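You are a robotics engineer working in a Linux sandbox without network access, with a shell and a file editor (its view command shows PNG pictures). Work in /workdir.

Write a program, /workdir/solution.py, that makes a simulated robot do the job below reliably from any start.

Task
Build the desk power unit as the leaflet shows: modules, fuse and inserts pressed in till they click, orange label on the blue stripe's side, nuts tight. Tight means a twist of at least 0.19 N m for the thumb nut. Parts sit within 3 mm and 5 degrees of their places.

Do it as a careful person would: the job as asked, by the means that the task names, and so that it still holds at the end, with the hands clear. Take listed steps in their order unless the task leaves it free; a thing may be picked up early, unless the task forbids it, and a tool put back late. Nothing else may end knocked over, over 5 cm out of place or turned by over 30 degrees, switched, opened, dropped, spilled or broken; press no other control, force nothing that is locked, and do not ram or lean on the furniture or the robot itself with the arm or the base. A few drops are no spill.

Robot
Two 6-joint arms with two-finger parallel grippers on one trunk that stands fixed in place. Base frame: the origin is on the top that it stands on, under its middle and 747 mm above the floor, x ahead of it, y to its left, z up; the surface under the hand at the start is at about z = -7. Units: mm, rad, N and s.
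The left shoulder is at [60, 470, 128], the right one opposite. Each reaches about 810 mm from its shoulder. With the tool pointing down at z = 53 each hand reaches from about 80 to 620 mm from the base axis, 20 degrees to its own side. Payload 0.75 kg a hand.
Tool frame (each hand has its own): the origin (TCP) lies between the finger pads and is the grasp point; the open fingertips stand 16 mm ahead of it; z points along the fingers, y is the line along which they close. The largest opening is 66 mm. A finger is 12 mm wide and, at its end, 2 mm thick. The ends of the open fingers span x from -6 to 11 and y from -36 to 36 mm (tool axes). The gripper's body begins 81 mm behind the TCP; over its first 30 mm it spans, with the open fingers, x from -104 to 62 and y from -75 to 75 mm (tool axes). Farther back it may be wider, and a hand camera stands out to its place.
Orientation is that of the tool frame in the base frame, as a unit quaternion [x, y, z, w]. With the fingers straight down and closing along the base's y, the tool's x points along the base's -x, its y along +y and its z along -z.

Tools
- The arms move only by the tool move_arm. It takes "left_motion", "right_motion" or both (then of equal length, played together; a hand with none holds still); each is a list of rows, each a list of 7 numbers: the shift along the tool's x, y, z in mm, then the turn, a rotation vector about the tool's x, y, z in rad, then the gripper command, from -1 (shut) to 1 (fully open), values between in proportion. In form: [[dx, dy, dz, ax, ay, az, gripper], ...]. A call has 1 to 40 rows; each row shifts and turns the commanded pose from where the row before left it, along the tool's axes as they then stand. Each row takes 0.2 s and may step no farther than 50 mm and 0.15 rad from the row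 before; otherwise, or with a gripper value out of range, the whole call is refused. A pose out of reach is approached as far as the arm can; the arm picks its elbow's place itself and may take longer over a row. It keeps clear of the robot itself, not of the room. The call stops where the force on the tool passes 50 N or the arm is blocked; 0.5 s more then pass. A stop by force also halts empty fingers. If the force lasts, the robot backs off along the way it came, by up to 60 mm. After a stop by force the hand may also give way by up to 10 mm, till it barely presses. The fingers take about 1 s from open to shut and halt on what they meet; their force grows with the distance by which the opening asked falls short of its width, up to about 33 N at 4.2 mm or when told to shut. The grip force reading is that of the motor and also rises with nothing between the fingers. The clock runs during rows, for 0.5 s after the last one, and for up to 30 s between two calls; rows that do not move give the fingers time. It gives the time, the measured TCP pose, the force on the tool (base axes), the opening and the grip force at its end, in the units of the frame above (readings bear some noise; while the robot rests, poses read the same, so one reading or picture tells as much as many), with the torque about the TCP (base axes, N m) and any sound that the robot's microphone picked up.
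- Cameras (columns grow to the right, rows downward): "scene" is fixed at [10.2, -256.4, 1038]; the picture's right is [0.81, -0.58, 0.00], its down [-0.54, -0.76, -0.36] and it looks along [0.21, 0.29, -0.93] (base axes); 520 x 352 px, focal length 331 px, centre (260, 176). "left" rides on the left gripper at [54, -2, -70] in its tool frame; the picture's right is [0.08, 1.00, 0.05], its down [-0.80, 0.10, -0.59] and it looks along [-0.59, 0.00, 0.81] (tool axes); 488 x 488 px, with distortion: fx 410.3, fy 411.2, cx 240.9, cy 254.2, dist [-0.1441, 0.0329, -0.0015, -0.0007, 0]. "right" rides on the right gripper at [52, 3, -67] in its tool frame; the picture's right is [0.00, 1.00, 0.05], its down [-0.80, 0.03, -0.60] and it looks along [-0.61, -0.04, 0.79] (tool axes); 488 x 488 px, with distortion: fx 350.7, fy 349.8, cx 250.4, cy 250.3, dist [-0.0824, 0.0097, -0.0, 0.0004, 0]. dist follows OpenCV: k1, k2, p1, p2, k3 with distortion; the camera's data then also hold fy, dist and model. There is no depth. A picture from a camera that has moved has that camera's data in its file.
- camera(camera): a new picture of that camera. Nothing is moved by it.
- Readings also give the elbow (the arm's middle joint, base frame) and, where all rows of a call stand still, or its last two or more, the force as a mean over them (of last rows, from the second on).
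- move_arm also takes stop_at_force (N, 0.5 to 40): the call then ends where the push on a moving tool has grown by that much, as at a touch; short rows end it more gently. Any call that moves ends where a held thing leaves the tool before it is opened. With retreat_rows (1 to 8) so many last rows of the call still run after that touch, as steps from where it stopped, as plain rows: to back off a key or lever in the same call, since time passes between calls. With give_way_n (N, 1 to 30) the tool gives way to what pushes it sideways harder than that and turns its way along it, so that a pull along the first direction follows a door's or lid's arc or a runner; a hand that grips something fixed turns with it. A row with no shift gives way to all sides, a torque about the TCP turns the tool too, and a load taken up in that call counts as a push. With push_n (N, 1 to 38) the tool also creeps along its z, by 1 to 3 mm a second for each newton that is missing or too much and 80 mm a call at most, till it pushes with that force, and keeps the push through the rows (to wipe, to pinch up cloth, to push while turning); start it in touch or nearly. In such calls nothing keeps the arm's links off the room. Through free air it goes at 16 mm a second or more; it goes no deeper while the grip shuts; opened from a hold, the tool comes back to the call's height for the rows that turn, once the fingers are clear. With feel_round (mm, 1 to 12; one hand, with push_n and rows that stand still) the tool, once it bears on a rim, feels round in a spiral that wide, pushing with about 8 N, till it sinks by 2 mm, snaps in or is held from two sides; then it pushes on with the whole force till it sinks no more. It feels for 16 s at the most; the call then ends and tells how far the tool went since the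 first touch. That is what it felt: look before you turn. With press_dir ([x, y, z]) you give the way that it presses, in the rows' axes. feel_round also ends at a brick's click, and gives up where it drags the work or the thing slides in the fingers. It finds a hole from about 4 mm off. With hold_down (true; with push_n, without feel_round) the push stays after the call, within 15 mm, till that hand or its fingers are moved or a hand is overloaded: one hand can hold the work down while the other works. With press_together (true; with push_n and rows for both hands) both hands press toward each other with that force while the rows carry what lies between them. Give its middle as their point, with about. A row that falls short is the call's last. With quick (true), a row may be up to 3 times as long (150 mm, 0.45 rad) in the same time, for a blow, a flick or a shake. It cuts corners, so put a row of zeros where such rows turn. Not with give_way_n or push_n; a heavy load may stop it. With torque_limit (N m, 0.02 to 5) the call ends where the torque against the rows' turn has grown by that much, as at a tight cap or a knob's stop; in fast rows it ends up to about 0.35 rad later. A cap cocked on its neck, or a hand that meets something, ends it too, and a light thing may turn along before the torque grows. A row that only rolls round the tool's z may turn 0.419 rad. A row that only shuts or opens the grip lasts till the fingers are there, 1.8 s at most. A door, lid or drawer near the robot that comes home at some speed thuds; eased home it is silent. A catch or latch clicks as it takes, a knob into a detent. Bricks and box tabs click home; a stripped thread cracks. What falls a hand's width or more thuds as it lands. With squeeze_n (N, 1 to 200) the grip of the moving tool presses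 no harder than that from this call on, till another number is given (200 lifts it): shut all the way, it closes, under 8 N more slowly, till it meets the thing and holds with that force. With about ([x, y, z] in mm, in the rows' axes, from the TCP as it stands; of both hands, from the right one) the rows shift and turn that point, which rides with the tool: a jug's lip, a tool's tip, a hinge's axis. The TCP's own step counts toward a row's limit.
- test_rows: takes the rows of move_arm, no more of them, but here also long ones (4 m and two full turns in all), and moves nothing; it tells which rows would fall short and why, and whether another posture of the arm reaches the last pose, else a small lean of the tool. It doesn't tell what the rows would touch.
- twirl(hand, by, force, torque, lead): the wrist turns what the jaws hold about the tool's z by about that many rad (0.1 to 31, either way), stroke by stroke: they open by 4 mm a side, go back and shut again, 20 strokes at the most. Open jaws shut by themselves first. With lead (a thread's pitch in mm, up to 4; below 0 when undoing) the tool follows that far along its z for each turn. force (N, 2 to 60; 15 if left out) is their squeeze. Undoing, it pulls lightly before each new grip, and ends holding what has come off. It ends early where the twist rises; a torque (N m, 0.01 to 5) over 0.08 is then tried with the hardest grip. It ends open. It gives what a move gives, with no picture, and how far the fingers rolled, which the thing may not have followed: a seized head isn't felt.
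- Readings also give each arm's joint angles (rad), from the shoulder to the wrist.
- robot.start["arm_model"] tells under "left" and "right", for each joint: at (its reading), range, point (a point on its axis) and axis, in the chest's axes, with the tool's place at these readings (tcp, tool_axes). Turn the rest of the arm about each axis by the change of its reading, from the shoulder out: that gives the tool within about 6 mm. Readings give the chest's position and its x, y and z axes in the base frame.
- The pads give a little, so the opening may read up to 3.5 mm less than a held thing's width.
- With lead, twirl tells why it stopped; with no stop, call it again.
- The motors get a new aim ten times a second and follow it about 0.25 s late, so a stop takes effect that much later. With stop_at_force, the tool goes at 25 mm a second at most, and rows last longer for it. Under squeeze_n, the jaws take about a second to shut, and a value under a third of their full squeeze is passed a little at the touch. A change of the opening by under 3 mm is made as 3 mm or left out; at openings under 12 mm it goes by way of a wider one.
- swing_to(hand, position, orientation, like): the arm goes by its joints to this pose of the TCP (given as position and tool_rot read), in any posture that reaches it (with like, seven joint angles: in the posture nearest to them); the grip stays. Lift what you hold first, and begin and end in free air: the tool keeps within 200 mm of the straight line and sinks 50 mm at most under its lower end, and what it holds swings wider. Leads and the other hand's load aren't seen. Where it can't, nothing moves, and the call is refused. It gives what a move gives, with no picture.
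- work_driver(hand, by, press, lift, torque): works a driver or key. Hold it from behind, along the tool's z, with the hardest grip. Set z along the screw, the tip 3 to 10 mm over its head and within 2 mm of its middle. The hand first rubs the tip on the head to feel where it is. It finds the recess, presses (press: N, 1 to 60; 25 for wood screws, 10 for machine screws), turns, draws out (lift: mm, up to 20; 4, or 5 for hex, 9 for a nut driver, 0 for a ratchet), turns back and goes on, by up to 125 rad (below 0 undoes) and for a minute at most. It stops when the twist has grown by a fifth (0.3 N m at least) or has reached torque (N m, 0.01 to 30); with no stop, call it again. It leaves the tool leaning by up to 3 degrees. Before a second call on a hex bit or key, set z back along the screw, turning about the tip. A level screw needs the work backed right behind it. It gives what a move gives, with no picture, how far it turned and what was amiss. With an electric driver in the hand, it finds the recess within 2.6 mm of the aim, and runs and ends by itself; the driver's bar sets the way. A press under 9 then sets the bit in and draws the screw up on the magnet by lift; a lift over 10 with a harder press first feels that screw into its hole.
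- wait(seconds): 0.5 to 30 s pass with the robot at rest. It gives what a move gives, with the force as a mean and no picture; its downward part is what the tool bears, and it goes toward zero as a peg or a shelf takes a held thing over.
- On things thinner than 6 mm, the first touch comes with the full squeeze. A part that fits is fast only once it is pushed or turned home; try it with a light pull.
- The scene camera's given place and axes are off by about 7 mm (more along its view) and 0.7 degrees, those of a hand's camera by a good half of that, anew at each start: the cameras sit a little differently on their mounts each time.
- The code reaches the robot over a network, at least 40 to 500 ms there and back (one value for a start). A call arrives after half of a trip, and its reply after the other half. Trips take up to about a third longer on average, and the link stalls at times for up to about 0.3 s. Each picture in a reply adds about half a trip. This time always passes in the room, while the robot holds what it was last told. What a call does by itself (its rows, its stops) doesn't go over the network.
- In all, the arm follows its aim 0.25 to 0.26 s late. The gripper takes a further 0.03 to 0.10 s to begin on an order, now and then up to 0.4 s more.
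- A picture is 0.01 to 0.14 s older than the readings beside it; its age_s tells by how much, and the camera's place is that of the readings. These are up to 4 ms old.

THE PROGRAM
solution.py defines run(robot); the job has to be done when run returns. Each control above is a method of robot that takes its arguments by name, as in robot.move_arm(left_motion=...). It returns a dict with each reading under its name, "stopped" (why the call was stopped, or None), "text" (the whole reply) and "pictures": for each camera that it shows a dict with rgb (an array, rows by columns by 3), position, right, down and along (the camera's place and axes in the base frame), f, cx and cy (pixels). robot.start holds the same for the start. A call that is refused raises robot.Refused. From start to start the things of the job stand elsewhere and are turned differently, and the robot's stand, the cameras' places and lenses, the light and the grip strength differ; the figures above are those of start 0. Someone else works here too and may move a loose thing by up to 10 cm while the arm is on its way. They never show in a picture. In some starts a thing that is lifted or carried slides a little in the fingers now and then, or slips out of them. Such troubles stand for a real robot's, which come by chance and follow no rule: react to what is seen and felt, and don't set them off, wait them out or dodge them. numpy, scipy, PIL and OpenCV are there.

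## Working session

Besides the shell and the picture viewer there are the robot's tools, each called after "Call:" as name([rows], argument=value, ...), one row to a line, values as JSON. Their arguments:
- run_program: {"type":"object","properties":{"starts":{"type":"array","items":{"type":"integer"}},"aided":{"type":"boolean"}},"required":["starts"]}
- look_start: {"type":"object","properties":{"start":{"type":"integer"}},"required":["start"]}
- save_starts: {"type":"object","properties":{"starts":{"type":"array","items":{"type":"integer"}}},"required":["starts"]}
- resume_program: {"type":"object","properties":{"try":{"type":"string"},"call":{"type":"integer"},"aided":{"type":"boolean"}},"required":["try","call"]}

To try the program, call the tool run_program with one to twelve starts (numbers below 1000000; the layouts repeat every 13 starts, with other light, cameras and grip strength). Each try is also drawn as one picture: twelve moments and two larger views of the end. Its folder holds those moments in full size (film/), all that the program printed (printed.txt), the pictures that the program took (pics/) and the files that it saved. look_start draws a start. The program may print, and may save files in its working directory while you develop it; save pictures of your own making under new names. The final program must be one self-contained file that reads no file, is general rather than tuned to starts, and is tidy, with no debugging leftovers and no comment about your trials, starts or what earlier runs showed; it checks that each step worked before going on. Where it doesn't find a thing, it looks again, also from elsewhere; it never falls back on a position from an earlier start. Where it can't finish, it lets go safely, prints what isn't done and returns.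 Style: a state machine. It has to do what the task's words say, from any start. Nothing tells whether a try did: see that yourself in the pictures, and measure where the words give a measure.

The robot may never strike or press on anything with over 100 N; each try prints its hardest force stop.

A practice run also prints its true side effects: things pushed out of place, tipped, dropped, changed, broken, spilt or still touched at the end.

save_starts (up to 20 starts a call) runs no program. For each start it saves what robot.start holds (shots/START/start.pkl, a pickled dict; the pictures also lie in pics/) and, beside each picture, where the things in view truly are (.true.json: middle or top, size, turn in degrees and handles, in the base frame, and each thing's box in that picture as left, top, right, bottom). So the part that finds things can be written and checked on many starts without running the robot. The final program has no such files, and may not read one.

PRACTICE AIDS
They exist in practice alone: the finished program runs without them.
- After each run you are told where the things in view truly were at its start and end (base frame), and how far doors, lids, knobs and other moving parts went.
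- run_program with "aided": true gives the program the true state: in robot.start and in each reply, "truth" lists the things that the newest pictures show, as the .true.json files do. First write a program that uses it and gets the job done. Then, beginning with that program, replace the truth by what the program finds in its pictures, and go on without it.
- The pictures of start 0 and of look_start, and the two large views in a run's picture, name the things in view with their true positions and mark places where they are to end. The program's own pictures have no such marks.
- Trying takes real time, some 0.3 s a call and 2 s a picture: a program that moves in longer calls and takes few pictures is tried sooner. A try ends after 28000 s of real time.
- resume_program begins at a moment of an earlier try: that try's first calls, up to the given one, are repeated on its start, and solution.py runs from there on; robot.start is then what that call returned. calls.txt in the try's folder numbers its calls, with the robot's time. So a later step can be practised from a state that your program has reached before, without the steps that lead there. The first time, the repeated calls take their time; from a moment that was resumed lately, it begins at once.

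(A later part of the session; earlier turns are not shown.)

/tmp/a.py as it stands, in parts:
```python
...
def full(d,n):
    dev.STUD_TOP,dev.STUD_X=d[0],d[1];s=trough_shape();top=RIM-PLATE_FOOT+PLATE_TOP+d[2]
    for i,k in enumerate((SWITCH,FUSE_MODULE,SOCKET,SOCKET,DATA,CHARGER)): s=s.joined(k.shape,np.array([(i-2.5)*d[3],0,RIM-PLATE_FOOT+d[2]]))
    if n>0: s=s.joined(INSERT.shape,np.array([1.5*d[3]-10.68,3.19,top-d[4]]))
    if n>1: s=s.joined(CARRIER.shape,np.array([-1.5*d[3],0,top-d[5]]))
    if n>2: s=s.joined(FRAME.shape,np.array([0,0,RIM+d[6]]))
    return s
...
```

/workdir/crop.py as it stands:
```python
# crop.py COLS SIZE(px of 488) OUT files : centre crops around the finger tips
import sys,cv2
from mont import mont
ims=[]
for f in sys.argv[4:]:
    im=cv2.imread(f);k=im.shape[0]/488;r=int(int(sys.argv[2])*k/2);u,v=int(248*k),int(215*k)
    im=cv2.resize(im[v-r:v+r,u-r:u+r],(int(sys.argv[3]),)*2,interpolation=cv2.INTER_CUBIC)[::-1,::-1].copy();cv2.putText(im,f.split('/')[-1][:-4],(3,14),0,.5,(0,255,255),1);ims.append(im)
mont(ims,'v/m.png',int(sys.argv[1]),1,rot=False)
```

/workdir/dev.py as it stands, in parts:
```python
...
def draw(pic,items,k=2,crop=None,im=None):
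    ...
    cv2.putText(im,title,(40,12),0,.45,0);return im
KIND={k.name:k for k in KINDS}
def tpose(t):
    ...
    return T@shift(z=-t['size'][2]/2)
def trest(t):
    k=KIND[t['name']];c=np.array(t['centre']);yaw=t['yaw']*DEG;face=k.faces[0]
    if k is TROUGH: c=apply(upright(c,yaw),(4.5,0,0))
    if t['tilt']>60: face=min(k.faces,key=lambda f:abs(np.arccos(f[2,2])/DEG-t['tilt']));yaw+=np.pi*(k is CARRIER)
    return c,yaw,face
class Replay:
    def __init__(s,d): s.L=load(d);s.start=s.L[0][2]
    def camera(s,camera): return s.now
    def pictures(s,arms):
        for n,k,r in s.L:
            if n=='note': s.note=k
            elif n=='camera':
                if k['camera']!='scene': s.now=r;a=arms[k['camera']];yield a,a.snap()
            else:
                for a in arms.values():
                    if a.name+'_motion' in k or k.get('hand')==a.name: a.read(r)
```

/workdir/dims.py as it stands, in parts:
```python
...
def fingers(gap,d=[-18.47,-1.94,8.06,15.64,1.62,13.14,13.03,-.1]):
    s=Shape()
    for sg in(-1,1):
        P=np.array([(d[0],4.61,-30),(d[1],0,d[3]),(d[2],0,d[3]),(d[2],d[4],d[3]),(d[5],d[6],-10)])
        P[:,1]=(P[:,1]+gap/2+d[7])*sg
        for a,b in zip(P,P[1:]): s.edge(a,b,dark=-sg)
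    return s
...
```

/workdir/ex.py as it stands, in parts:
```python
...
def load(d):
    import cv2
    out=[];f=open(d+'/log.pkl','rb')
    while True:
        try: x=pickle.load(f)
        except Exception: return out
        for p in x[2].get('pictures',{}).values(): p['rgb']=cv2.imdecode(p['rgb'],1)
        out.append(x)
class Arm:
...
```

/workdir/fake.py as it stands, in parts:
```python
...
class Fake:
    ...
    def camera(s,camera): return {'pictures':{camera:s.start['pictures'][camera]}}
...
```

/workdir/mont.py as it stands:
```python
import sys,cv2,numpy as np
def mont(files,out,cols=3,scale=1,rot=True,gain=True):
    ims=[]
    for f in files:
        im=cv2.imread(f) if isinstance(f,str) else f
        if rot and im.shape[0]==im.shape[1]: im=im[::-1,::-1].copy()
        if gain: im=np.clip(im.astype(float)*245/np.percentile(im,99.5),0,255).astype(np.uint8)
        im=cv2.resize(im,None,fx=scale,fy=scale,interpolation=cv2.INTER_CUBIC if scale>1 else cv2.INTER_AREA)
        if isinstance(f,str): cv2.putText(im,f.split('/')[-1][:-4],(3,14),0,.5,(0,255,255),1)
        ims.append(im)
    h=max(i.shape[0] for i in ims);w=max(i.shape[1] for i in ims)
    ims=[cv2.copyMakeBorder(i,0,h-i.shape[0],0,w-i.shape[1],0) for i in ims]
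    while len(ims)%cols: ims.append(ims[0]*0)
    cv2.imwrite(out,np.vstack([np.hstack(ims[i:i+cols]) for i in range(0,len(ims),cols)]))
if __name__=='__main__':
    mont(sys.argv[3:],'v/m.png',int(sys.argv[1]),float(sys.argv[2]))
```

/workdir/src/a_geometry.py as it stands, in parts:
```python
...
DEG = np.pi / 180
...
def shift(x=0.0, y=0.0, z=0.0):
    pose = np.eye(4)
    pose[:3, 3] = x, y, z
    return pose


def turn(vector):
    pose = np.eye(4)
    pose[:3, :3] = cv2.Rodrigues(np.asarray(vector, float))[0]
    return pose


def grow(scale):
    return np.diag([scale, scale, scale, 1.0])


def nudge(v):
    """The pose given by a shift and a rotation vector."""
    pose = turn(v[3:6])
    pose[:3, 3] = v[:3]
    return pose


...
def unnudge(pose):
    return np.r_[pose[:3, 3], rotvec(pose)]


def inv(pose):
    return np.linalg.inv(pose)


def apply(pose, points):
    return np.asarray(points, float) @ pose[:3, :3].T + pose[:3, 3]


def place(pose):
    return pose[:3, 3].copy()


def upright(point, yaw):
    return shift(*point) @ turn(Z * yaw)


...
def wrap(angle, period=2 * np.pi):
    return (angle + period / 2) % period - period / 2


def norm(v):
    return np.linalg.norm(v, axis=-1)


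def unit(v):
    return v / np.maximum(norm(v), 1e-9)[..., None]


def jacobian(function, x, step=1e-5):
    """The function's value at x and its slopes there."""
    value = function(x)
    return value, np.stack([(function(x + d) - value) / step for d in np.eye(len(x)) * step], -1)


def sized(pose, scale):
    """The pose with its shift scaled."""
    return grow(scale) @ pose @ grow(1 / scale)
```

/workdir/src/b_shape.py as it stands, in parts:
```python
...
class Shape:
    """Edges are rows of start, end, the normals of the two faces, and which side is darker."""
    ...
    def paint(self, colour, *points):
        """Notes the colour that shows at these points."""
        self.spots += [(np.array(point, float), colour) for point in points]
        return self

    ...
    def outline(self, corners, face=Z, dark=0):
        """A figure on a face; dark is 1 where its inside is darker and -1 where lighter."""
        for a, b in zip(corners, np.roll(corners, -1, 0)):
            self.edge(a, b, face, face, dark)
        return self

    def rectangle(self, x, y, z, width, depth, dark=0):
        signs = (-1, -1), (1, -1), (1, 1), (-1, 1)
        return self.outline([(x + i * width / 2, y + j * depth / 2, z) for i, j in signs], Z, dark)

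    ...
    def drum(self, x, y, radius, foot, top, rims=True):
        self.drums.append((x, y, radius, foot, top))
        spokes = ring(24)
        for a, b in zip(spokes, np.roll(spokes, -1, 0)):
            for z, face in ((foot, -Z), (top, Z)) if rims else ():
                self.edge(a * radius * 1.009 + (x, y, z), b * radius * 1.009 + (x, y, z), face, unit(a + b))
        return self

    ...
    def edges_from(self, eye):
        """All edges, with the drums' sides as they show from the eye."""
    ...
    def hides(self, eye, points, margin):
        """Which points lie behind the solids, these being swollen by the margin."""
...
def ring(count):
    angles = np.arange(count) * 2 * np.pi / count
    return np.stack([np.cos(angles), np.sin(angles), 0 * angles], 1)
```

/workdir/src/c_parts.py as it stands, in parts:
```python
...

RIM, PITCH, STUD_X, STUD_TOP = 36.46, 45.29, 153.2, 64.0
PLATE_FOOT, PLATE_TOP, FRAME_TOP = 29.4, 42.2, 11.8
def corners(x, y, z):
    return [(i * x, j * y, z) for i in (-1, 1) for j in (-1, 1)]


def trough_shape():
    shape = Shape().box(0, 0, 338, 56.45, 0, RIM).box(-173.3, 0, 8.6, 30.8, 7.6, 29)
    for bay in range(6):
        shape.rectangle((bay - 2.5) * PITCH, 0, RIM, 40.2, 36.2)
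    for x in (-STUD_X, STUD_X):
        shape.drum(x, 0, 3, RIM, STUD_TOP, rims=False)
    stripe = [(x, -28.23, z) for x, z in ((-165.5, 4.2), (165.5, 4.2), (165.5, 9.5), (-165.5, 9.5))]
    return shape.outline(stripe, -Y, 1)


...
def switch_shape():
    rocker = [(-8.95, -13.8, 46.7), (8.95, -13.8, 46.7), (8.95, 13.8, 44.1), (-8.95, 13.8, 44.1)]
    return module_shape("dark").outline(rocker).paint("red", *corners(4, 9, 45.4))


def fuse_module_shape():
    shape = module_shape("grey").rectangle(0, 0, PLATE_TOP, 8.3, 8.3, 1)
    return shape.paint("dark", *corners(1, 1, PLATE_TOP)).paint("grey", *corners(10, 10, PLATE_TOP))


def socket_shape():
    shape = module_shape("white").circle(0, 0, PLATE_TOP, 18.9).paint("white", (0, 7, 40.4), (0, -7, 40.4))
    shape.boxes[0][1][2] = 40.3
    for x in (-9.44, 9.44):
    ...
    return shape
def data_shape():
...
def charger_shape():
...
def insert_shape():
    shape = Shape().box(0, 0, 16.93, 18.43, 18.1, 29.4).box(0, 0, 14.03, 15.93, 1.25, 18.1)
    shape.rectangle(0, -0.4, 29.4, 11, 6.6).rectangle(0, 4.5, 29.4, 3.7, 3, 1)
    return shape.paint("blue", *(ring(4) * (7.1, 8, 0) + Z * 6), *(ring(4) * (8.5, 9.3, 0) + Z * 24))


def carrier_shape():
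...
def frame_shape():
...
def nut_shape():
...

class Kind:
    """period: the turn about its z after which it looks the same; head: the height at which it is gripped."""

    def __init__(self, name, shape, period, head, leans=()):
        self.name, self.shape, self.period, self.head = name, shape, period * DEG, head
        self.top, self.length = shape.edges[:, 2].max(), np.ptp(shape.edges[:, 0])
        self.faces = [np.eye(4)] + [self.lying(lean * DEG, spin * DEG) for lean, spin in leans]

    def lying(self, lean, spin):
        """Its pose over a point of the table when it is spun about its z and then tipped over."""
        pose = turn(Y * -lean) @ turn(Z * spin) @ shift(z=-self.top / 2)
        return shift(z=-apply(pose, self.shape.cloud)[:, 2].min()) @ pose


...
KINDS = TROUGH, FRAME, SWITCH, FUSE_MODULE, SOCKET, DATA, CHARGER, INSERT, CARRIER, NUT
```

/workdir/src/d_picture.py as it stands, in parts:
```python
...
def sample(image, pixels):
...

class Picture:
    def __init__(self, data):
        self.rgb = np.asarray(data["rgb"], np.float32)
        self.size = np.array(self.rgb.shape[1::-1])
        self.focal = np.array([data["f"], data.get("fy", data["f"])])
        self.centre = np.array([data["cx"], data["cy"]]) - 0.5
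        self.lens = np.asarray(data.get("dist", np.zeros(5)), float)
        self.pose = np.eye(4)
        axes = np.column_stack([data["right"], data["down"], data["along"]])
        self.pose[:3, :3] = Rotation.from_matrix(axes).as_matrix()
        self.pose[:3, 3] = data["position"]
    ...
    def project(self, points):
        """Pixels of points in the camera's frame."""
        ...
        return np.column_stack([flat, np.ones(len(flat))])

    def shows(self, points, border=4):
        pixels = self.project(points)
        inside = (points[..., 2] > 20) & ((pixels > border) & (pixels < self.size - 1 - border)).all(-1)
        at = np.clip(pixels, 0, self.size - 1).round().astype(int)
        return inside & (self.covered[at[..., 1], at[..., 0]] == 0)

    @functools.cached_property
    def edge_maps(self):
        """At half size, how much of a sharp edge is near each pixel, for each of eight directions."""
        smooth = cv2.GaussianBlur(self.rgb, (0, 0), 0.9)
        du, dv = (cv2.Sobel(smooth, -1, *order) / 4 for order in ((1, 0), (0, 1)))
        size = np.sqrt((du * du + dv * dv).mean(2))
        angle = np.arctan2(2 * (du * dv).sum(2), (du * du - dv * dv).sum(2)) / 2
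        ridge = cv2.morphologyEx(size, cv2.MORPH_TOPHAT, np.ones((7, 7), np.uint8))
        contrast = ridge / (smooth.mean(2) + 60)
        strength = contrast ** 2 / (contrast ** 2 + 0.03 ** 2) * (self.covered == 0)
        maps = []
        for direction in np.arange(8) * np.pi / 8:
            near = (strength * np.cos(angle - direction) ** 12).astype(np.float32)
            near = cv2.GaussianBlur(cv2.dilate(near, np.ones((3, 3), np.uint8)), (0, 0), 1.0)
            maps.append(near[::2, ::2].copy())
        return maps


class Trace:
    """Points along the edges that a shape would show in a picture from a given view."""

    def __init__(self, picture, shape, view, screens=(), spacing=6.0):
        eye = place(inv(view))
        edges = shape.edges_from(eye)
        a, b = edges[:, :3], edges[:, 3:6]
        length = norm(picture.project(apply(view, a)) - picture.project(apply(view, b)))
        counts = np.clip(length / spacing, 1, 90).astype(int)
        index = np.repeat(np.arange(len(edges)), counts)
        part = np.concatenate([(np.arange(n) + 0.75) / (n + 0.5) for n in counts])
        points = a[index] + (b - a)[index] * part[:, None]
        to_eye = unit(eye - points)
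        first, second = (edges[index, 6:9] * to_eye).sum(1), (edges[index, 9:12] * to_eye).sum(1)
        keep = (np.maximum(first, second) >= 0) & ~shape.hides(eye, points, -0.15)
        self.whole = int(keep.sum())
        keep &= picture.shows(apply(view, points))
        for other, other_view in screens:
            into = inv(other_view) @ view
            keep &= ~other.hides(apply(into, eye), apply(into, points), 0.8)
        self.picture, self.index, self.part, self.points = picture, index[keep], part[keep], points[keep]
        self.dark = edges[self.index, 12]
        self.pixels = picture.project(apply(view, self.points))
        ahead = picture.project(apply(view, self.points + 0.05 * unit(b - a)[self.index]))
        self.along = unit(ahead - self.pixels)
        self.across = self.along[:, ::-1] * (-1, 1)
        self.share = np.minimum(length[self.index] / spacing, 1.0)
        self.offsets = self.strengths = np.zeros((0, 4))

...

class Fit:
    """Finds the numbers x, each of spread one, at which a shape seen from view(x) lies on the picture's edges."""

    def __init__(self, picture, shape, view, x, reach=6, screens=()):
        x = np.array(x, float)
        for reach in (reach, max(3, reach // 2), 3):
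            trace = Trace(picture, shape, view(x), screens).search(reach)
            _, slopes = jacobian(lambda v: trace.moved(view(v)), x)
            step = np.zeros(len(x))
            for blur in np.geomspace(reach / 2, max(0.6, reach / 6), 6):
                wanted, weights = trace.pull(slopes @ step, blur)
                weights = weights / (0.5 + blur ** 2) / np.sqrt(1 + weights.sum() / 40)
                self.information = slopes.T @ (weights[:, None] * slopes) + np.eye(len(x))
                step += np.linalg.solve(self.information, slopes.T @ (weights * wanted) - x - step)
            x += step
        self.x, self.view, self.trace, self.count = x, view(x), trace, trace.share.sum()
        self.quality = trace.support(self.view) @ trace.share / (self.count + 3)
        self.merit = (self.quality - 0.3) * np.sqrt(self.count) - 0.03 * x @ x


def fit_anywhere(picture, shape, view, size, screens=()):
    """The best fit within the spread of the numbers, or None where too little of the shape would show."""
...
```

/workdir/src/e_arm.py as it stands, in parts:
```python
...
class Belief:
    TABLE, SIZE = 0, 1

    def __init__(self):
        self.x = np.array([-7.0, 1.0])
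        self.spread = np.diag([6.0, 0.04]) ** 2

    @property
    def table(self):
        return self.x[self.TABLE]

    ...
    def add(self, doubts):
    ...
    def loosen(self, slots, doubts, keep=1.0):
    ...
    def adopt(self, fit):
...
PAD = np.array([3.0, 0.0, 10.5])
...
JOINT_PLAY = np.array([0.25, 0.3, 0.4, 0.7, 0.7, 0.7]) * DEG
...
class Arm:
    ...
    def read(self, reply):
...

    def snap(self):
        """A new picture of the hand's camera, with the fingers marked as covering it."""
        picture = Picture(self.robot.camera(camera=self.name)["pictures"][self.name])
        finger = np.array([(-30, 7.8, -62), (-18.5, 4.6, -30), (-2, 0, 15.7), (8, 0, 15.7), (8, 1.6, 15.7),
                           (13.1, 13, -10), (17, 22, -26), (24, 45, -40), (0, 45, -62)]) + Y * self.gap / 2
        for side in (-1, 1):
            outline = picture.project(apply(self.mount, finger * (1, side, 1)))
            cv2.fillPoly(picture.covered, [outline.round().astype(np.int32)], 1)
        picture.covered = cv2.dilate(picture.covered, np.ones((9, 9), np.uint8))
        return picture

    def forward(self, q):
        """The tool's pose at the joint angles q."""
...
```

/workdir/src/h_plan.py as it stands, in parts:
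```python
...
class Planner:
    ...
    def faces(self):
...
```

View /workdir/v/m.png

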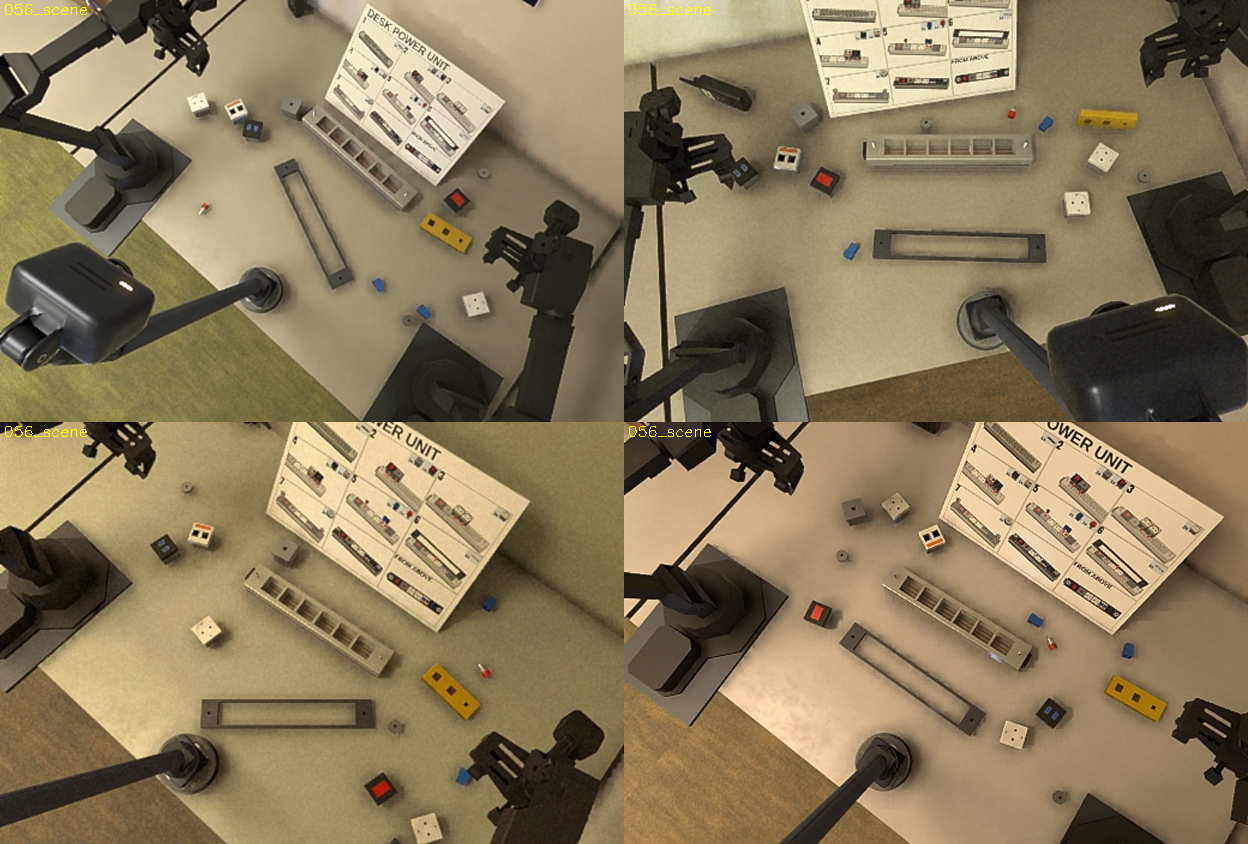

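```bash
cd /workdir && free -g | head -2 && cp -r src old/src_v1 && python - <<'E'
import re
def sub(f,a,b,n=1):
    s=open(f).read();assert a in s,(f,a);open(f,'w').write(s.replace(a,b) if n==0 else s.replace(a,b,n))
f='src/d_picture.py'
s=open(f).read()
i=s.index('    @functools.cached_property\n    def edge_maps');j=s.index('class Trace')
s=s[:i]+'''    @functools.cached_property
    def edge_maps(self):
        return edge_maps(self.rgb, self.covered == 0)

    @functools.cached_property
    def table_colour(self):
        return np.median(self.rgb[::4, ::4][self.covered[::4, ::4] == 0], 0)


'''+s[j:]
s=s.replace('''class Picture:
    def __init__(self, data):
''','''def edge_maps(rgb, seen):
    """At half size, how much of a sharp edge is near each pixel, for each of eight directions."""
    smooth, third = cv2.GaussianBlur(rgb, (0, 0), 0.9), np.full((1, 3), 1 / 3)
    du, dv = (cv2.Sobel(smooth, -1, *order, scale=0.25) for order in ((1, 0), (0, 1)))
    uu, uv, vv, grey = (cv2.transform(image, third) for image in (du * du, du * dv, dv * dv, smooth))
    ridge = cv2.morphologyEx(np.sqrt(uu + vv), cv2.MORPH_TOPHAT, np.ones((7, 7), np.uint8))
    contrast = (ridge / (grey + 60)) ** 2
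    strength = contrast / (contrast + 0.03 ** 2) * seen
    angle = (cv2.phase(uu - vv, 2 * uv, angleInDegrees=True) / 2).astype(np.uint8)
    maps = []
    for direction in np.arange(8) * np.pi / 8:
        alike = (np.cos(np.arange(256) * DEG - direction) ** 12).astype(np.float32)
        near = cv2.dilate(strength * cv2.LUT(angle, alike.round(3)), np.ones((3, 3), np.uint8))
        maps.append(cv2.pyrDown(near))
    return np.array(maps)


def tints(rgb, table):
    """How well these colours deserve each name, from 0 to 1, judged against the table's colour."""
    red, green, blue = np.moveaxis(np.log((rgb + 10) / (table + 10)), -1, 0)
    light, plain = (red + green + blue) / 3, ramp(abs(red - green) + abs(red - blue), 0.9, 0.55)
    return {"red": ramp(red - green, 0.3, 0.7) * ramp(green - blue, 0.7, 0.3),
            "orange": ramp(red - blue, 0.4, 0.9) * ramp(green - blue, 0.15, 0.45),
            "blue": ramp(blue - red, 0.45, 0.85),
            "dark": ramp(light, -0.15, -0.55) * plain,
            "grey": ramp(light, -0.9, -0.5) * ramp(light, 0.5, 0.1) * plain,
            "white": ramp(light, -0.05, 0.2) * plain}


class Picture:
    """eye(x) is the map from the base frame into the camera's; it depends on these slots of the belief x."""

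    def __init__(self, data, eye=None, slots=None):
        self.eye, self.slots = eye, slots
''')
s=s.replace('''        self.merit = (self.quality - 0.3) * np.sqrt(self.count) - 0.03 * x @ x
''','''        self.colouring = colouring(picture, shape, self.view, screens)
        self.merit = (self.quality - 0.3) * np.sqrt(self.count) - 0.03 * x @ x
''')
s=s.replace('''class Fit:
''','''def colouring(picture, shape, view, screens):
    """How well the picture has the shape's colours in their places, from 0 to 1."""
    points = np.array([point for point, _ in shape.spots]).reshape(-1, 3)
    shown = np.flatnonzero(in_sight(picture, points, view, screens) & ~shape.hides(place(inv(view)), points, -0.15))
    if not len(shown):
        return 0.5
    found = tints(sample(picture.rgb, picture.project(apply(view, points))), picture.table_colour)
    colours = {shape.spots[i][1] for i in shown}
    return np.mean([np.mean([found[colour][i] for i in shown if shape.spots[i][1] == colour]) for colour in colours])


class Fit:
''')
s=s.replace('''        keep &= picture.shows(apply(view, points))
        for other, other_view in screens:
            into = inv(other_view) @ view
            keep &= ~other.hides(apply(into, eye), apply(into, points), 0.8)
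''','''        keep[keep] = in_sight(picture, points[keep], view, screens)
''')
s=s.replace('''class Trace:
''','''def in_sight(picture, points, view, screens):
    """Which points are in the picture and behind none of the screens, which are shapes with their views."""
    shown = picture.shows(apply(view, points))
    for other, other_view in screens:
        shown &= ~other.hides(place(inv(other_view)), apply(inv(other_view) @ view, points), 0.8)
    return shown


class Trace:
''')
open(f,'w').write(s)
sub('src/a_geometry.py','def jacobian','''def ramp(value, zero, one):
    return np.clip((value - zero) / (one - zero), 0, 1)


def lattice(*axes):
    """All points with these coordinates; the first one runs along the first index."""
    return np.stack(np.meshgrid(*axes, indexing="ij"), -1)


def jacobian''')
f='src/e_arm.py'
sub(f,'''    TABLE, SIZE = 0, 1
''','''    TABLE, SIZE, LEAFLET_SIZE = range(3)
''')
sub(f,'''np.array([-7.0, 1.0])''','''np.array([-7.0, 1.02, 1.0])''')
sub(f,'''np.diag([6.0, 0.04])''','''np.diag([6.0, 0.04, 0.06])''')
sub(f,'''    def snap(self):
        """A new picture of the hand's camera, with the fingers marked as covering it."""
        picture = Picture(self.robot.camera(camera=self.name)["pictures"][self.name])
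''','''    def snap(self, keep=False):
        """A new picture of the hand's camera; one to keep for later gets a joint play of its own."""
        angles, slots = self.angles, np.r_[self.slots[:6], self.belief.add(JOINT_PLAY)] if keep else self.slots
        picture = Picture(self.robot.camera(camera=self.name)["pictures"][self.name],
                          lambda x: self.mount @ inv(self.forward(angles + x[slots[:6]] + x[slots[6:]])), slots)
''')
E
cat > src/f_world.py <<'E'
# --------------------------------------------------------------------------------------
# The things on the bench.
# --------------------------------------------------------------------------------------

SLIP = np.array([1, 0, 1, 0, 1, 0])


def doubts(across, up, tilt, spin):
    return np.array([across, across, up, tilt * DEG, tilt * DEG, spin * DEG])


class Thing:
    """Something that rests on the table or rides in a hand; its base is None while its place is unknown."""

    def __init__(self, belief, kind):
        self.belief, self.kind, self.shape = belief, kind, kind.shape
        self.slots = belief.add(np.zeros(6))
        self.size_slot = Belief.LEAFLET_SIZE if kind is LEAFLET else Belief.SIZE
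        self.holder, self.base, self.face = None, None, kind.faces[0]

    def rest(self, spot, yaw, face, across=8.0, spin=6.0):
        self.holder, self.base, self.face = None, upright((*spot[:2], 0), yaw), face
        level = face[2, 2] == 1
        self.belief.loosen(self.slots, doubts(across, 0.2 if level else 0.5, 0.03 if level else 2, spin), 0)

    def ride(self, arm, grasp):
        """From now on it moves with the arm's tool, squared up between the fingers."""
        pad = shift(*PAD)
        off = unnudge(inv(arm.pose @ pad) @ self.pose @ grasp @ pad)
        self.holder, self.base = arm, pad @ nudge(off * SLIP)
        self.face = sized(inv(grasp @ pad), 1 / self.belief.size)
        self.belief.loosen(self.slots, np.array([1.5, 0.4, 1.5, 0.8 * DEG, 1.5 * DEG, 0.8 * DEG]), 0)

    def pose_at(self, x):
        ground = self.holder.pose_at(x) if self.holder else shift(z=x[Belief.TABLE])
        return ground @ self.base @ nudge(x[self.slots]) @ sized(self.face, x[self.size_slot])

    @property
    def pose(self):
        return self.pose_at(self.belief.x)

    @property
    def cloud(self):
        return apply(self.pose, self.shape.cloud * self.belief.x[self.size_slot])

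    def view_at(self, picture, x):
        """The map from the nominal shape into the frame of the picture's camera."""
        return picture.eye(x) @ self.pose_at(x) @ grow(x[self.size_slot])

    def match(self, picture, others=()):
        """Fits the thing to the picture; the others may hide some of it."""
        belief = self.belief
        between = np.setxor1d(picture.slots, self.holder.slots) if self.holder else picture.slots
        root = belief.root(np.r_[Belief.TABLE, self.size_slot, self.slots, between])
        screens = [(other.shape, other.view_at(picture, belief.x)) for other in others
                   if other is not self and other.base is not None and other.share_in(picture) > 0]
        fit = fit_anywhere(picture, self.shape, lambda x: self.view_at(picture, belief.x + root @ x), root.shape[1], screens)
        if fit:
            fit.root = root
        return fit

    def share_in(self, picture):
        return picture.shows(apply(picture.eye(self.belief.x), self.cloud)).mean()

    def track(self, picture, others=()):
        """Brings the thing's pose up to date from a picture, also if it has slid a little; tells how well it shows."""
        belief = self.belief
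        loose = doubts(4, 4, 7, 7) * (SLIP + 0.1) if self.holder else doubts(5, 0, 0, 250 / max(self.kind.length, 30))
        belief.loosen(self.slots, loose / 40)
        fit, spread = self.match(picture, others), belief.spread.copy()
        belief.loosen(self.slots, loose)
        slid = self.match(picture, others)
        if fit and slid.merit > 1.2 * fit.merit:
            fit = slid
        else:
            belief.spread = spread
        if fit and fit.quality > 0.4:
            belief.adopt(fit)
        return fit
E
ls runs/015_start0/fit* runs/016_start0/fit* | tr '\n' ' ' | sed 's#runs/##g; s#_start0##g'; grep -n "near\|held\|PLAN" runs/015_start0/out.txt runs/016_start0/out.txt | cut -c1-110
```

```text
               total        used        free      shared  buff/cache   available
Mem:               3           0           3           0           0           3
015/fit003.jpg 015/fit004.jpg 015/fit005.jpg 015/fit006.jpg 015/fit007.jpg 015/fit008.jpg 015/fit009.jpg 015/fit010.jpg 015/fit011.jpg 015/fit012.jpg 015/fit013.jpg 015/fit014.jpg 015/fit015.jpg 015/fit016.jpg 015/fit017.jpg 015/fit018.jpg 015/fit019.jpg 015/fit020.jpg 015/fit021.jpg 015/fit022.jpg 015/fit023.jpg 015/fit024.jpg 015/fit025.jpg 015/fit026.jpg 015/fit027.jpg 015/fit028.jpg 015/fit029.jpg 015/fit030.jpg 015/fit031.jpg 015/fit032.jpg 016/fit010.jpg 016/fit011.jpg 016/fit012.jpg 016/fit013.jpg 016/fit014.jpg 016/fit015.jpg 016/fit016.jpg 016/fit017.jpg 016/fit018.jpg 016/fit019.jpg 016/fit020.jpg 016/fit021.jpg 016/fit022.jpg 016/fit023.jpg 016/fit024.jpg 016/fit025.jpg 016/fit026.jpg 016/fit027.jpg 016/fit028.jpg 016/fit029.jpg 016/fit030.jpg 016/fit031.jpg 016/fit032.jpg 016/fit033.jpg 016/fit034.jpg 016/fit035.jpg 016/fit036.jpg 016/fit037.jpg 016/fit038.jpg 016/fit039.jpg 016/fit040.jpg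 016/fit041.jpg 016/fit042.jpg 016/fit043.jpg 016/fit044.jpg 016/fit045.jpg 016/fit046.jpg 016/fit047.jpg 016/fit048.jpg 016/fit049.jpg 016/fit050.jpg 016/fit051.jpg 016/fit052.jpg runs/015_start0/out.txt:1:PLAN network insert right lean 40 cost 7.8 0 None 1.5s
runs/015_start0/out.txt:3:near #4 0.77/1.3/78 [  1.01  -2.19 -19.52   0.24  -0.68  -0.41]
runs/015_start0/out.txt:6:held #5 0.75/0.6/71 [-0.39 -0.08 -0.01  0.1  -0.26 -0.2 ]
runs/015_start0/out.txt:13:   feel #11 0.84/0.2/64 0.78/0.6/401 [  0.03   1.1  -14.72] [  0.01   0.13 -14.96  
runs/015_start0/out.txt:19:   feel #17 0.81/0.5/64 0.81/1.1/388 [ 3.08  0.08 -7.38] [ 0.16 -0.56 -9.41  0.15  
runs/015_start0/out.txt:22:   feel #20 0.85/0.3/64 0.77/0.9/403 [  1.22  -0.08 -14.47] [  0.3   -0.15 -14.7   
runs/015_start0/out.txt:25:   feel #23 0.78/0.4/62 0.81/0.9/382 [-2.65 -0.68 -6.04] [-3.62 -0.53 -5.76  0.15 -
runs/016_start0/out.txt:2:   feel #10 0.80/0.6/63 0.80/0.5/397 [ -0.13   1.1  -11.66] [ -0.31   0.16 -12.3   -
runs/016_start0/out.txt:7:PLAN network insert right lean 40 cost 7.9 0 None 1.4s
runs/016_start0/out.txt:9:near #14 0.77/1.1/75 [  1.69  -0.83 -22.6   -0.08   0.51  -0.25]
runs/016_start0/out.txt:12:held #15 0.80/1.2/60 [ 3.   -0.1  -2.24 -0.22 -8.39  0.17]
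runs/016_start0/out.txt:27:PLAN fuse carrier right lean 46 cost 11.1 1 None 2.0s
runs/016_start0/out.txt:29:near #30 0.83/0.5/39 [  0.24   0.24 -23.17   0.18   0.58   0.17]
runs/016_start0/out.txt:32:held #31 0.79/1.0/18 [-0.85  0.25  0.22  0.06  0.86  0.06]
runs/016_start0/out.txt:38:   feel #36 0.73/0.7/18 0.75/0.6/358 [  0.08  -0.29 -13.24] [ -0.36  -0.13 -13.61  
runs/016_start0/out.txt:42:PLAN cover frame right lean 0 cost 3.7 1 None 0.1s
runs/016_start0/out.txt:44:near #39 0.84/0.8/269 [ -0.74   1.07 -23.95  -0.14  -0.1    0.03]
runs/016_start0/out.txt:47:held #40 0.75/0.4/254 [0.62 0.05 1.52 0.13 0.47 0.08]
```

```bash
cd /workdir && python - <<'E'
from ex import load
import cv2
L=[r for n,k,r in load('runs/016_start0') if n=='camera']
print(len(L))
import os;os.makedirs('/tmp/c',exist_ok=True)
for i in(3,4,5,7,19,20,21,23):
    p=list(L[i]['pictures'].values())[0];cv2.imwrite('/tmp/c/%02d.png'%(i+10),p['rgb'][:,:,::-1])
E
python crop.py 4 170 330 /tmp/c/*.png
```

```text
43
```

View /workdir/v/m.png

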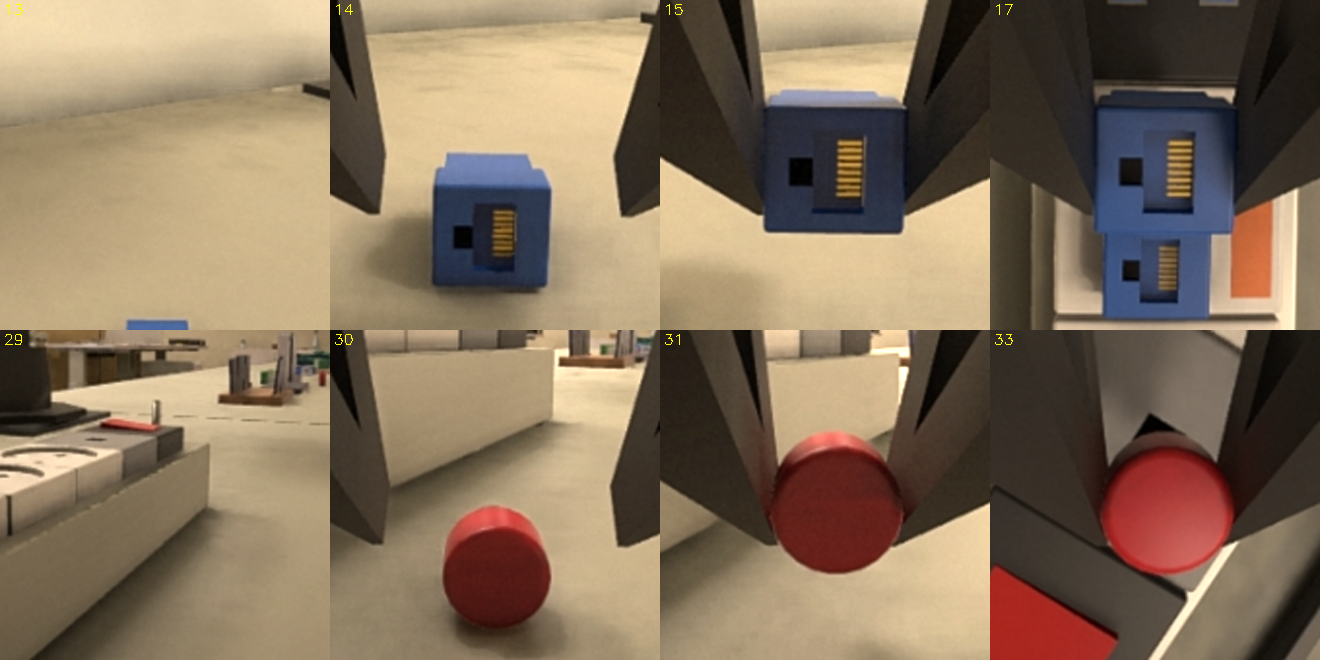

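```bash
cd /workdir && python - <<'E'
def sub(f,a,b,n=1):
    s=open(f).read();assert a in s,(f,a);open(f,'w').write(s.replace(a,b,n))
f='src/c_parts.py'
sub(f,'153.2, 64.0','153.2, 61.2')
sub(f,'''        shape.drum(x, 0, 3, RIM, STUD_TOP, rims=False)
''','''        shape.drum(x, 0, 3, RIM, STUD_TOP, rims=False).box(x, 0, 8, 8, -2.8, 0, seen=False)
''')
sub(f,'''    return shape.outline(stripe, -Y, 1)''','''    return shape.outline(stripe, -Y, 1).paint("dark", (-173.5, -8, 29), (-173.5, 8, 29), (-177.7, 0, 18))''')
sub(f,'''    shape.rectangle(0, -0.4, 29.4, 11, 6.6).rectangle(0, 4.5, 29.4, 3.7, 3, 1)
    return shape.paint("blue", *(ring(4) * (7.1, 8, 0) + Z * 6), *(ring(4) * (8.5, 9.3, 0) + Z * 24))''',
'''    shape.rectangle(0, -0.41, 29.4, 11.23, 6.58).rectangle(0, 4.41, 29.4, 3.76, 2.95, 1).paint("dark", (0, 4.41, 29.4))
    return shape.paint("blue", *(ring(4) * (7.1, 8, 0) + Z * 7), *(ring(4) * (8.5, 9.3, 0) + Z * 23), *corners(6, 6, 29.4))''')
s=open(f).read()
s=s[:s.index('class Kind:')]+'''def holder_shape():
    return Shape().box(0, 0, 43, 118, 0, 16).paint("orange", *corners(15, 50, 16), *corners(21.5, 45, 8))


def leaflet_shape():
    return Shape().box(0, 0, 1, 425, 0, 330)


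class Kind:
    """It looks the same after a turn by period, and much the same after one by step. It is gripped at the height
    of its head, and rests on the table at one of its leans, the usual one coming first."""

    def __init__(self, name, shape, period, step, head=0, leans=(0,)):
        self.name, self.shape, self.period, self.head, self.leans = name, shape, period * DEG, head, leans
        self.spins = range(0, period, step)
        self.top, self.length = shape.cloud[:, 2].max(), np.ptp(shape.cloud, axis=0).max()

    @functools.lru_cache(None)
    def face(self, lean, spin=0):
        """Its pose over a point of the table when it is spun about its z and then tipped over."""
        pose = turn(Y * -lean * DEG) @ turn(Z * spin * DEG) @ shift(z=-self.top / 2)
        return shift(z=-apply(pose, self.shape.cloud)[:, 2].min()) @ pose


TROUGH = Kind("socket trough", trough_shape(), 360, 180)
FRAME = Kind("cover frame", frame_shape(), 180, 180, 7)
SWITCH = Kind("switch module", switch_shape(), 360, 180, 37, (0, 84, 180))
FUSE_MODULE = Kind("fuse module", fuse_module_shape(), 180, 90, 37, (0, 84, 180))
SOCKET = Kind("socket module", socket_shape(), 180, 180, 37, (0, 84, 180))
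DATA = Kind("data module", data_shape(), 360, 360, 37, (0, 84, 180))
CHARGER = Kind("charger module", charger_shape(), 180, 180, 37, (0, 84, 180))
INSERT = Kind("network insert", insert_shape(), 360, 90, 24, (85, 0, 180))
CARRIER = Kind("fuse carrier", carrier_shape(), 30, 30, 24.4, (91, 76, 180))
NUT = Kind("thumb nut", nut_shape(), 30, 30, 9, (0, 90, 180))
HOLDER = Kind("parts holder", holder_shape(), 180, 180, leans=(0, 90))
LEAFLET = Kind("leaflet", leaflet_shape(), 180, 180, leans=(36,))
'''
open(f,'w').write(s)
sub('src/f_world.py','kind.faces[0]','kind.face(kind.leans[0])')
s=open('dev.py').read()
s=s.replace("KIND={k.name:k for k in KINDS}","KIND={k.name:k for k in list(globals().values()) if isinstance(k,Kind)}")
i=s.index('def trest');j=s.index('class Replay')
s=s[:i]+'''def trest(t):
    k=KIND[t['name']];c=np.array(t['centre']);yaw=t['yaw']*DEG;lean=min(k.leans,key=lambda l:abs(l-t['tilt']))
    if k is TROUGH: c=apply(upright(c,yaw),(4.5,0,0))
    if k is CARRIER: yaw+=np.pi
    if k in(HOLDER,LEAFLET): yaw-=np.pi/2
    return c,yaw,k.face(lean)
class Replay:
    def __init__(s,d): s.L=load(d);s.start=s.L[0][2]
    def camera(s,camera): return s.now
    def truth(s):
        out=[]
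        for n,k,r in s.L:
            for t in r.get('truth',[]):
                if not any(o['name']==t['name'] and np.allclose(o['centre'],t['centre'],atol=6) for o in out): out.append(t)
        return out
    def pictures(s,B,arms):
        for n,k,r in s.L:
            if n=='note': s.note=k
            elif n=='camera':
                s.now=r;yield overview(s,B) if k['camera']=='scene' else arms[k['camera']].snap(True)
            else:
                for a in arms.values():
                    if a.name+'_motion' in k or k.get('hand')==a.name: a.read(r)
def survey(n):
    R=Replay(_g.glob('/workdir/runs/02[34]_start%d'%n)[0]);B=Belief();A={h:Arm(R,B,h) for h in('left','right')}
    return B,A,list(R.pictures(B,A)),R.truth()
'''
open('dev.py','w').write(s)
E
cat > src/g_find.py <<'E'
# --------------------------------------------------------------------------------------
# Finding things in pictures.
# --------------------------------------------------------------------------------------

BENCH = lattice(np.arange(-40, 731, 10.0), np.arange(-630, 631, 10.0), [0.0]).reshape(-1, 3)


def overview(robot, belief):
    """A new picture of the fixed camera."""
    slots = belief.add(doubts(7, 12, 0.7, 0.7))
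    picture = Picture(robot.camera(camera="scene")["pictures"]["scene"],
                      lambda x: nudge(x[slots]) @ inv(picture.pose), slots)
    return picture


def stencil(shape, pose, spacing):
    """What shows of a shape from above: points on edges, their directions, and for each colour its points."""
    eye = apply(inv(pose), Z * 5000)
    edges = shape.edges_from(eye)
    facing = np.maximum(edges[:, 6:9] @ unit(eye), edges[:, 9:12] @ unit(eye))
    edges = edges[(facing > 0.2) | (norm(edges[:, 6:9]) == 0)]
    lengths = np.r_[0, np.cumsum(norm(edges[:, 3:6] - edges[:, :3]))]
    count = int(np.clip(lengths[-1] / spacing, 24, 140))
    part, index = np.modf(np.interp((np.arange(count) + 0.5) / count, lengths / lengths[-1], range(len(lengths))))
    a, b = edges[index.astype(int), :3], edges[index.astype(int), 3:6]
    points = a + (b - a) * part[:, None]
    keep = ~shape.hides(eye, points, -0.15)
    along = (b - a)[keep] @ pose[:3, :3].T
    colours = {}
    for point, colour in shape.spots:
        if not shape.hides(eye, point[None] + unit(eye), 0.4)[0]:
            colours.setdefault(colour, []).append(apply(pose, point))
    return apply(pose, points[keep]), np.arctan2(along[:, 1], along[:, 0]), colours


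class Overhead:
    """A picture redrawn as seen from straight above, in which all places of a shape are scored at once."""

    def __init__(self, picture, belief):
        self.picture, self.layers = picture, {}
        self.eye = picture.eye(belief.x) @ shift(z=belief.table)
        height = inv(self.eye)[2, 3]
        self.cell = np.clip(height / 135, 1.3, 5.0)
        local = apply(self.eye, BENCH)
        shown = np.vstack([BENCH[picture.shows(local) & (norm(local) < 2.1 * height)], place(inv(self.eye))])[:, :2]
        self.corner = shown.min(0) - 10
        self.cells = 4 * np.ceil((shown.max(0) + 10 - self.corner) / self.cell / 4).astype(int)

    def layer(self, height):
        """At this height over the table, the evidence for each direction of an edge and for each colour."""
        level = round(height / self.cell / 2.6)
        if level not in self.layers:
            axes = [start + (np.arange(0, n, 4) + 1.75) * self.cell for start, n in zip(self.corner, self.cells)]
            local = apply(self.eye, lattice(*axes, [level * self.cell * 2.6])[:, :, 0].swapaxes(0, 1))
            pixels, seen = (cv2.resize(coarse.astype(np.float32), None, fx=8, fy=8)
                            for coarse in (self.picture.project(local), self.picture.shows(local)))
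            rgb, seen = sample(self.picture.rgb, pixels), seen > 0.8
            edges = edge_maps(rgb, seen)
            usual = 0.15 + 1.2 * cv2.blur(edges.mean(0), (15, 15))
            layer = dict(enumerate(edges - usual))
            layer.update({name: tint - 0.6 for name, tint in tints(cv2.pyrDown(rgb), self.picture.table_colour).items()})
            self.layers[level] = {name: (100 * one * seen[::2, ::2]).astype(np.int16) for name, one in layer.items()}
        return self.layers[level]

    def gather(self, points, names):
        """The mean evidence at these points, for every place of their origin."""
        total = np.zeros(self.cells[::-1], np.int16)
        for (i, j), height, name in zip(np.round(points[:, :2] / self.cell).astype(int).tolist(), points[:, 2], names):
            part = self.layer(height)[name][max(j, 0):min(j, 0) or None, max(i, 0):min(i, 0) or None]
            total[max(-j, 0):min(-j, 0) or None, max(-i, 0):min(-i, 0) or None] += part
        return total * np.float32(0.01 / len(points))


class Scan:
    """For every place in an overhead picture, the best score of a resting shape and the turn that gives it."""

    def __init__(self, overhead, kind, lean, size):
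        self.picture, self.corner, self.cell = overhead.picture, overhead.corner, overhead.cell
        self.lean, self.size = lean, size
        points, directions, colours = stencil(kind.shape, grow(size) @ kind.face(lean), 2.5 * self.cell)
        period = 2 * np.pi if lean % 180 else kind.period
        self.yaws = np.linspace(0, period, int(np.ceil(period * norm(points[:, :2]).max() / self.cell / 2)), False)
        self.score = np.full(overhead.cells[::-1], -2, np.float32)
        self.best = np.zeros(self.score.shape, np.uint16)
        for index, yaw in enumerate(self.yaws):
            spin = turn(Z * yaw)
            score = overhead.gather(apply(spin, points), np.round((directions + yaw) * 8 / np.pi + 4).astype(int) % 8)
            if colours:
                score += 0.6 * np.min([overhead.gather(apply(spin, spots), itertools.repeat(colour))
                                       for colour, spots in colours.items()], 0)
            np.putmask(self.best, score > self.score, index)
            np.maximum(self.score, score, out=self.score)

    def near(self, spot, reach=14):
        """The best score near a spot, with its place and turn."""
        low, high = (np.maximum((spot + side * reach - self.corner) / self.cell, 0).round().astype(int) for side in (-1, 1))
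        window = self.score[low[1]:high[1], low[0]:high[0]]
        if not window.size:
            return 0.0, spot, 0.0
        i, j = low + np.unravel_index(window.argmax(), window.shape)[::-1]
        return self.score[j, i], self.corner + self.cell * np.array([i, j]), self.yaws[self.best[j, i]]

    def peaks(self):
        rows, columns = np.nonzero((self.score == cv2.dilate(self.score, np.ones((15, 15)))) & (self.score > 0.1))
        return (self.corner + self.cell * np.column_stack([columns, rows]))[np.argsort(-self.score[rows, columns])[:4]]
E
cat > t_scan.py <<'E'
from dev import *
import sys
for n in map(int,sys.argv[1:]):
    B,A,P,T=survey(n);t0=time.time();O=Overhead(P[-1],B);o=[]
    for k in(TROUGH,FRAME,LEAFLET):
        t=[t for t in T if t['name']==k.name][0];c,yaw,f=trest(t)
        S=[Scan(O,k,k.leans[0],z) for z in((.94,1,1.06) if k is LEAFLET else(.97,1.02,1.07))]
        C=sorted([(*s.near(p,4),s.size) for s in S for p in s.peaks()],key=lambda x:-x[0])
        b=C[0];r=[x for x in C if norm(x[1]-b[1])>25]
        o.append('%s %.2f/%.2f d%3.0f y%4.0f s%.2f/%.2f'%(k.name[:5],b[0],r[0][0] if r else 0,norm(b[1]-c[:2]),wrap(b[2]-yaw,k.period*(1+(k is LEAFLET)))/DEG,b[3],t['size'][0]/k.length))
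    print(n,*o,'%.1fs'%(time.time()-t0),sep=' | ')
E
python t_scan.py $(seq 13 24)
```

```text
13 | socke 0.53/0.51 d  8 y  -1 s1.02/1.00 | cover 0.80/0.34 d  8 y  -2 s0.97/1.00 | leafl 0.31/0.22 d131 y-180 s0.94/0.95 | 2.1s
14 | socke 0.51/0.45 d 16 y-180 s1.07/1.06 | cover 0.52/0.33 d 11 y   1 s1.07/1.06 | leafl 0.31/0.29 d629 y -87 s0.94/0.92 | 2.0s
15 | socke 0.51/0.47 d173 y-177 s1.02/1.08 | cover 0.78/0.33 d 16 y  -0 s1.07/1.07 | leafl 0.27/0.24 d 30 y   1 s0.94/0.95 | 1.8s
16 | socke 0.54/0.40 d211 y 178 s0.97/1.03 | cover 0.72/0.34 d 11 y  -1 s1.02/1.03 | leafl 0.21/0.20 d138 y 180 s0.94/0.98 | 1.9s
17 | socke 0.52/0.49 d184 y-180 s1.02/0.96 | cover 0.67/0.40 d 11 y   0 s0.97/0.96 | leafl 0.33/0.30 d594 y-167 s0.94/0.93 | 2.0s
18 | socke 0.53/0.44 d181 y   1 s0.97/1.02 | cover 0.72/0.42 d  7 y   1 s1.02/1.02 | leafl 0.31/0.26 d137 y-179 s0.94/1.05 | 2.0s
19 | socke 0.54/0.52 d  5 y-179 s0.97/0.97 | cover 0.60/0.30 d 16 y  -1 s0.97/0.97 | leafl 0.29/0.21 d 24 y   3 s0.94/1.06 | 2.1s
20 | socke 0.50/0.47 d 27 y   2 s1.07/1.04 | cover 0.70/0.30 d 27 y   1 s1.02/1.04 | leafl 0.21/0.21 d660 y  89 s0.94/1.07 | 2.1s
21 | socke 0.57/0.51 d  6 y  -1 s0.97/0.97 | cover 0.56/0.38 d  3 y   0 s0.97/0.96 | leafl 0.32/0.28 d 34 y   0 s0.94/1.05 | 2.0s
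22 | socke 0.51/0.47 d  5 y   1 s1.07/1.08 | cover 0.67/0.32 d  8 y  -0 s1.07/1.08 | leafl 0.31/0.26 d 24 y  -1 s0.94/1.07 | 2.1s
23 | socke 0.52/0.50 d  5 y 178 s1.02/1.01 | cover 0.62/0.33 d  7 y  -1 s1.02/1.01 | leafl 0.22/0.20 d  5 y  -0 s0.94/0.94 | 1.9s
24 | socke 0.54/0.53 d194 y   8 s1.02/1.08 | cover 0.81/0.44 d  7 y   1 s1.07/1.08 | leafl 0.36/0.32 d 36 y   0 s0.94/1.07 | 2.0s
```

```bash
cd /workdir && cat > /tmp/t.py <<'E'
from dev import *
ims=[]
for n,idx in((13,(20,0,18)),(19,(20,8,18))):
    B,A,P,T=survey(n);th=[]
    for k in(TROUGH,FRAME,LEAFLET):
        t=[t for t in T if t['name']==k.name][0];o=Thing(B,k);c,yaw,f=trest(t);o.rest(c,yaw,f,.5,.3);B.x[o.size_slot]=t['size'][0]/k.length;th.append(o)
    for p in P:
        for o in th[:2]:
            if o.share_in(p)>.5:
                f=o.match(p)
                if f and f.quality>.5: B.adopt(f)
    for i in idx: ims.append(draw(P[i],[(o.shape,o.view_at(P[i],B.x)) for o in th[::-1]],k=1))
mont(ims,'v/m.png',3,.9)
E
PYTHONPATH=. python /tmp/t.py
```

```text
Traceback (most recent call last):
  File "/tmp/t.py", line 1, in <module>
    from dev import *
  File "/workdir/dev.py", line 4, in <module>
    for _f in sorted(_g.glob('/workdir/src/*.py')): exec(compile(open(_f).read(),_f,'exec'),globals())
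                                                    ~~~~^^^^^^^^^^^^^^^^^^^^^^^^^^^^^^^^^^^^^^^^^^^^^^
  File "/workdir/src/a_geometry.py", line 4, in <module>
    import cv2
ModuleNotFoundError: No module named 'cv2'
```

View /workdir/v/m.png

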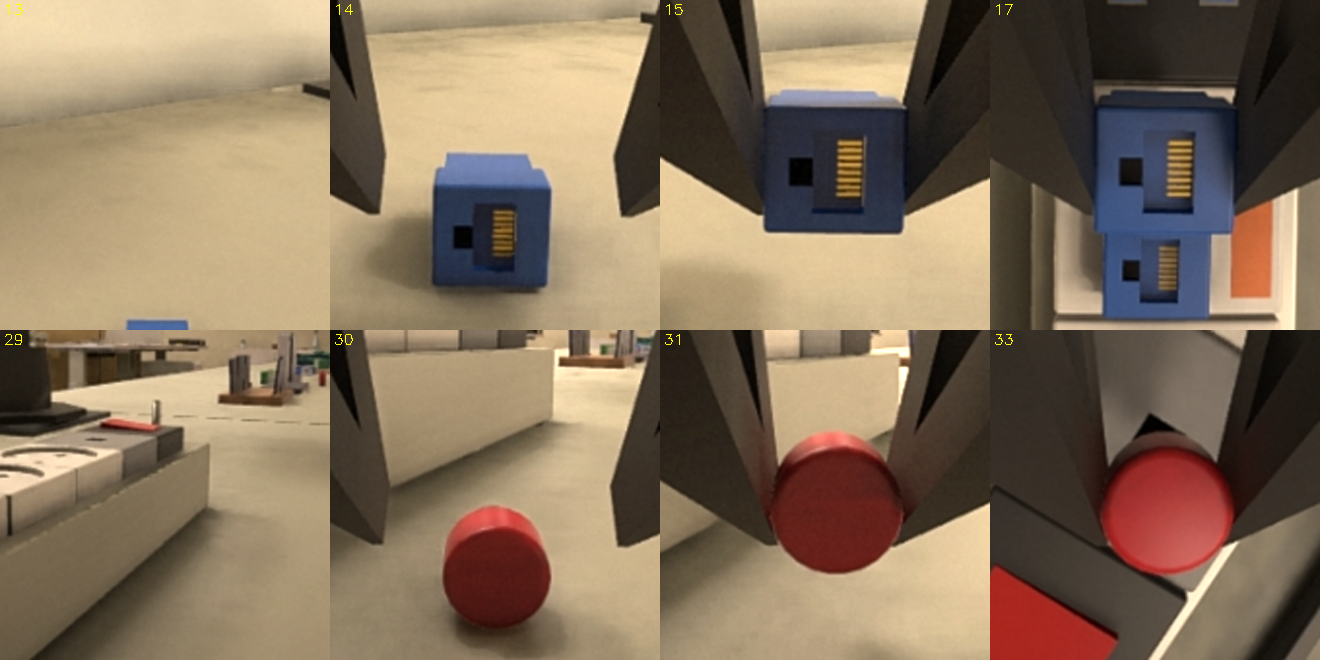

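```bash
cd /workdir && python - < /tmp/t.py
```

```text
(no output)
```

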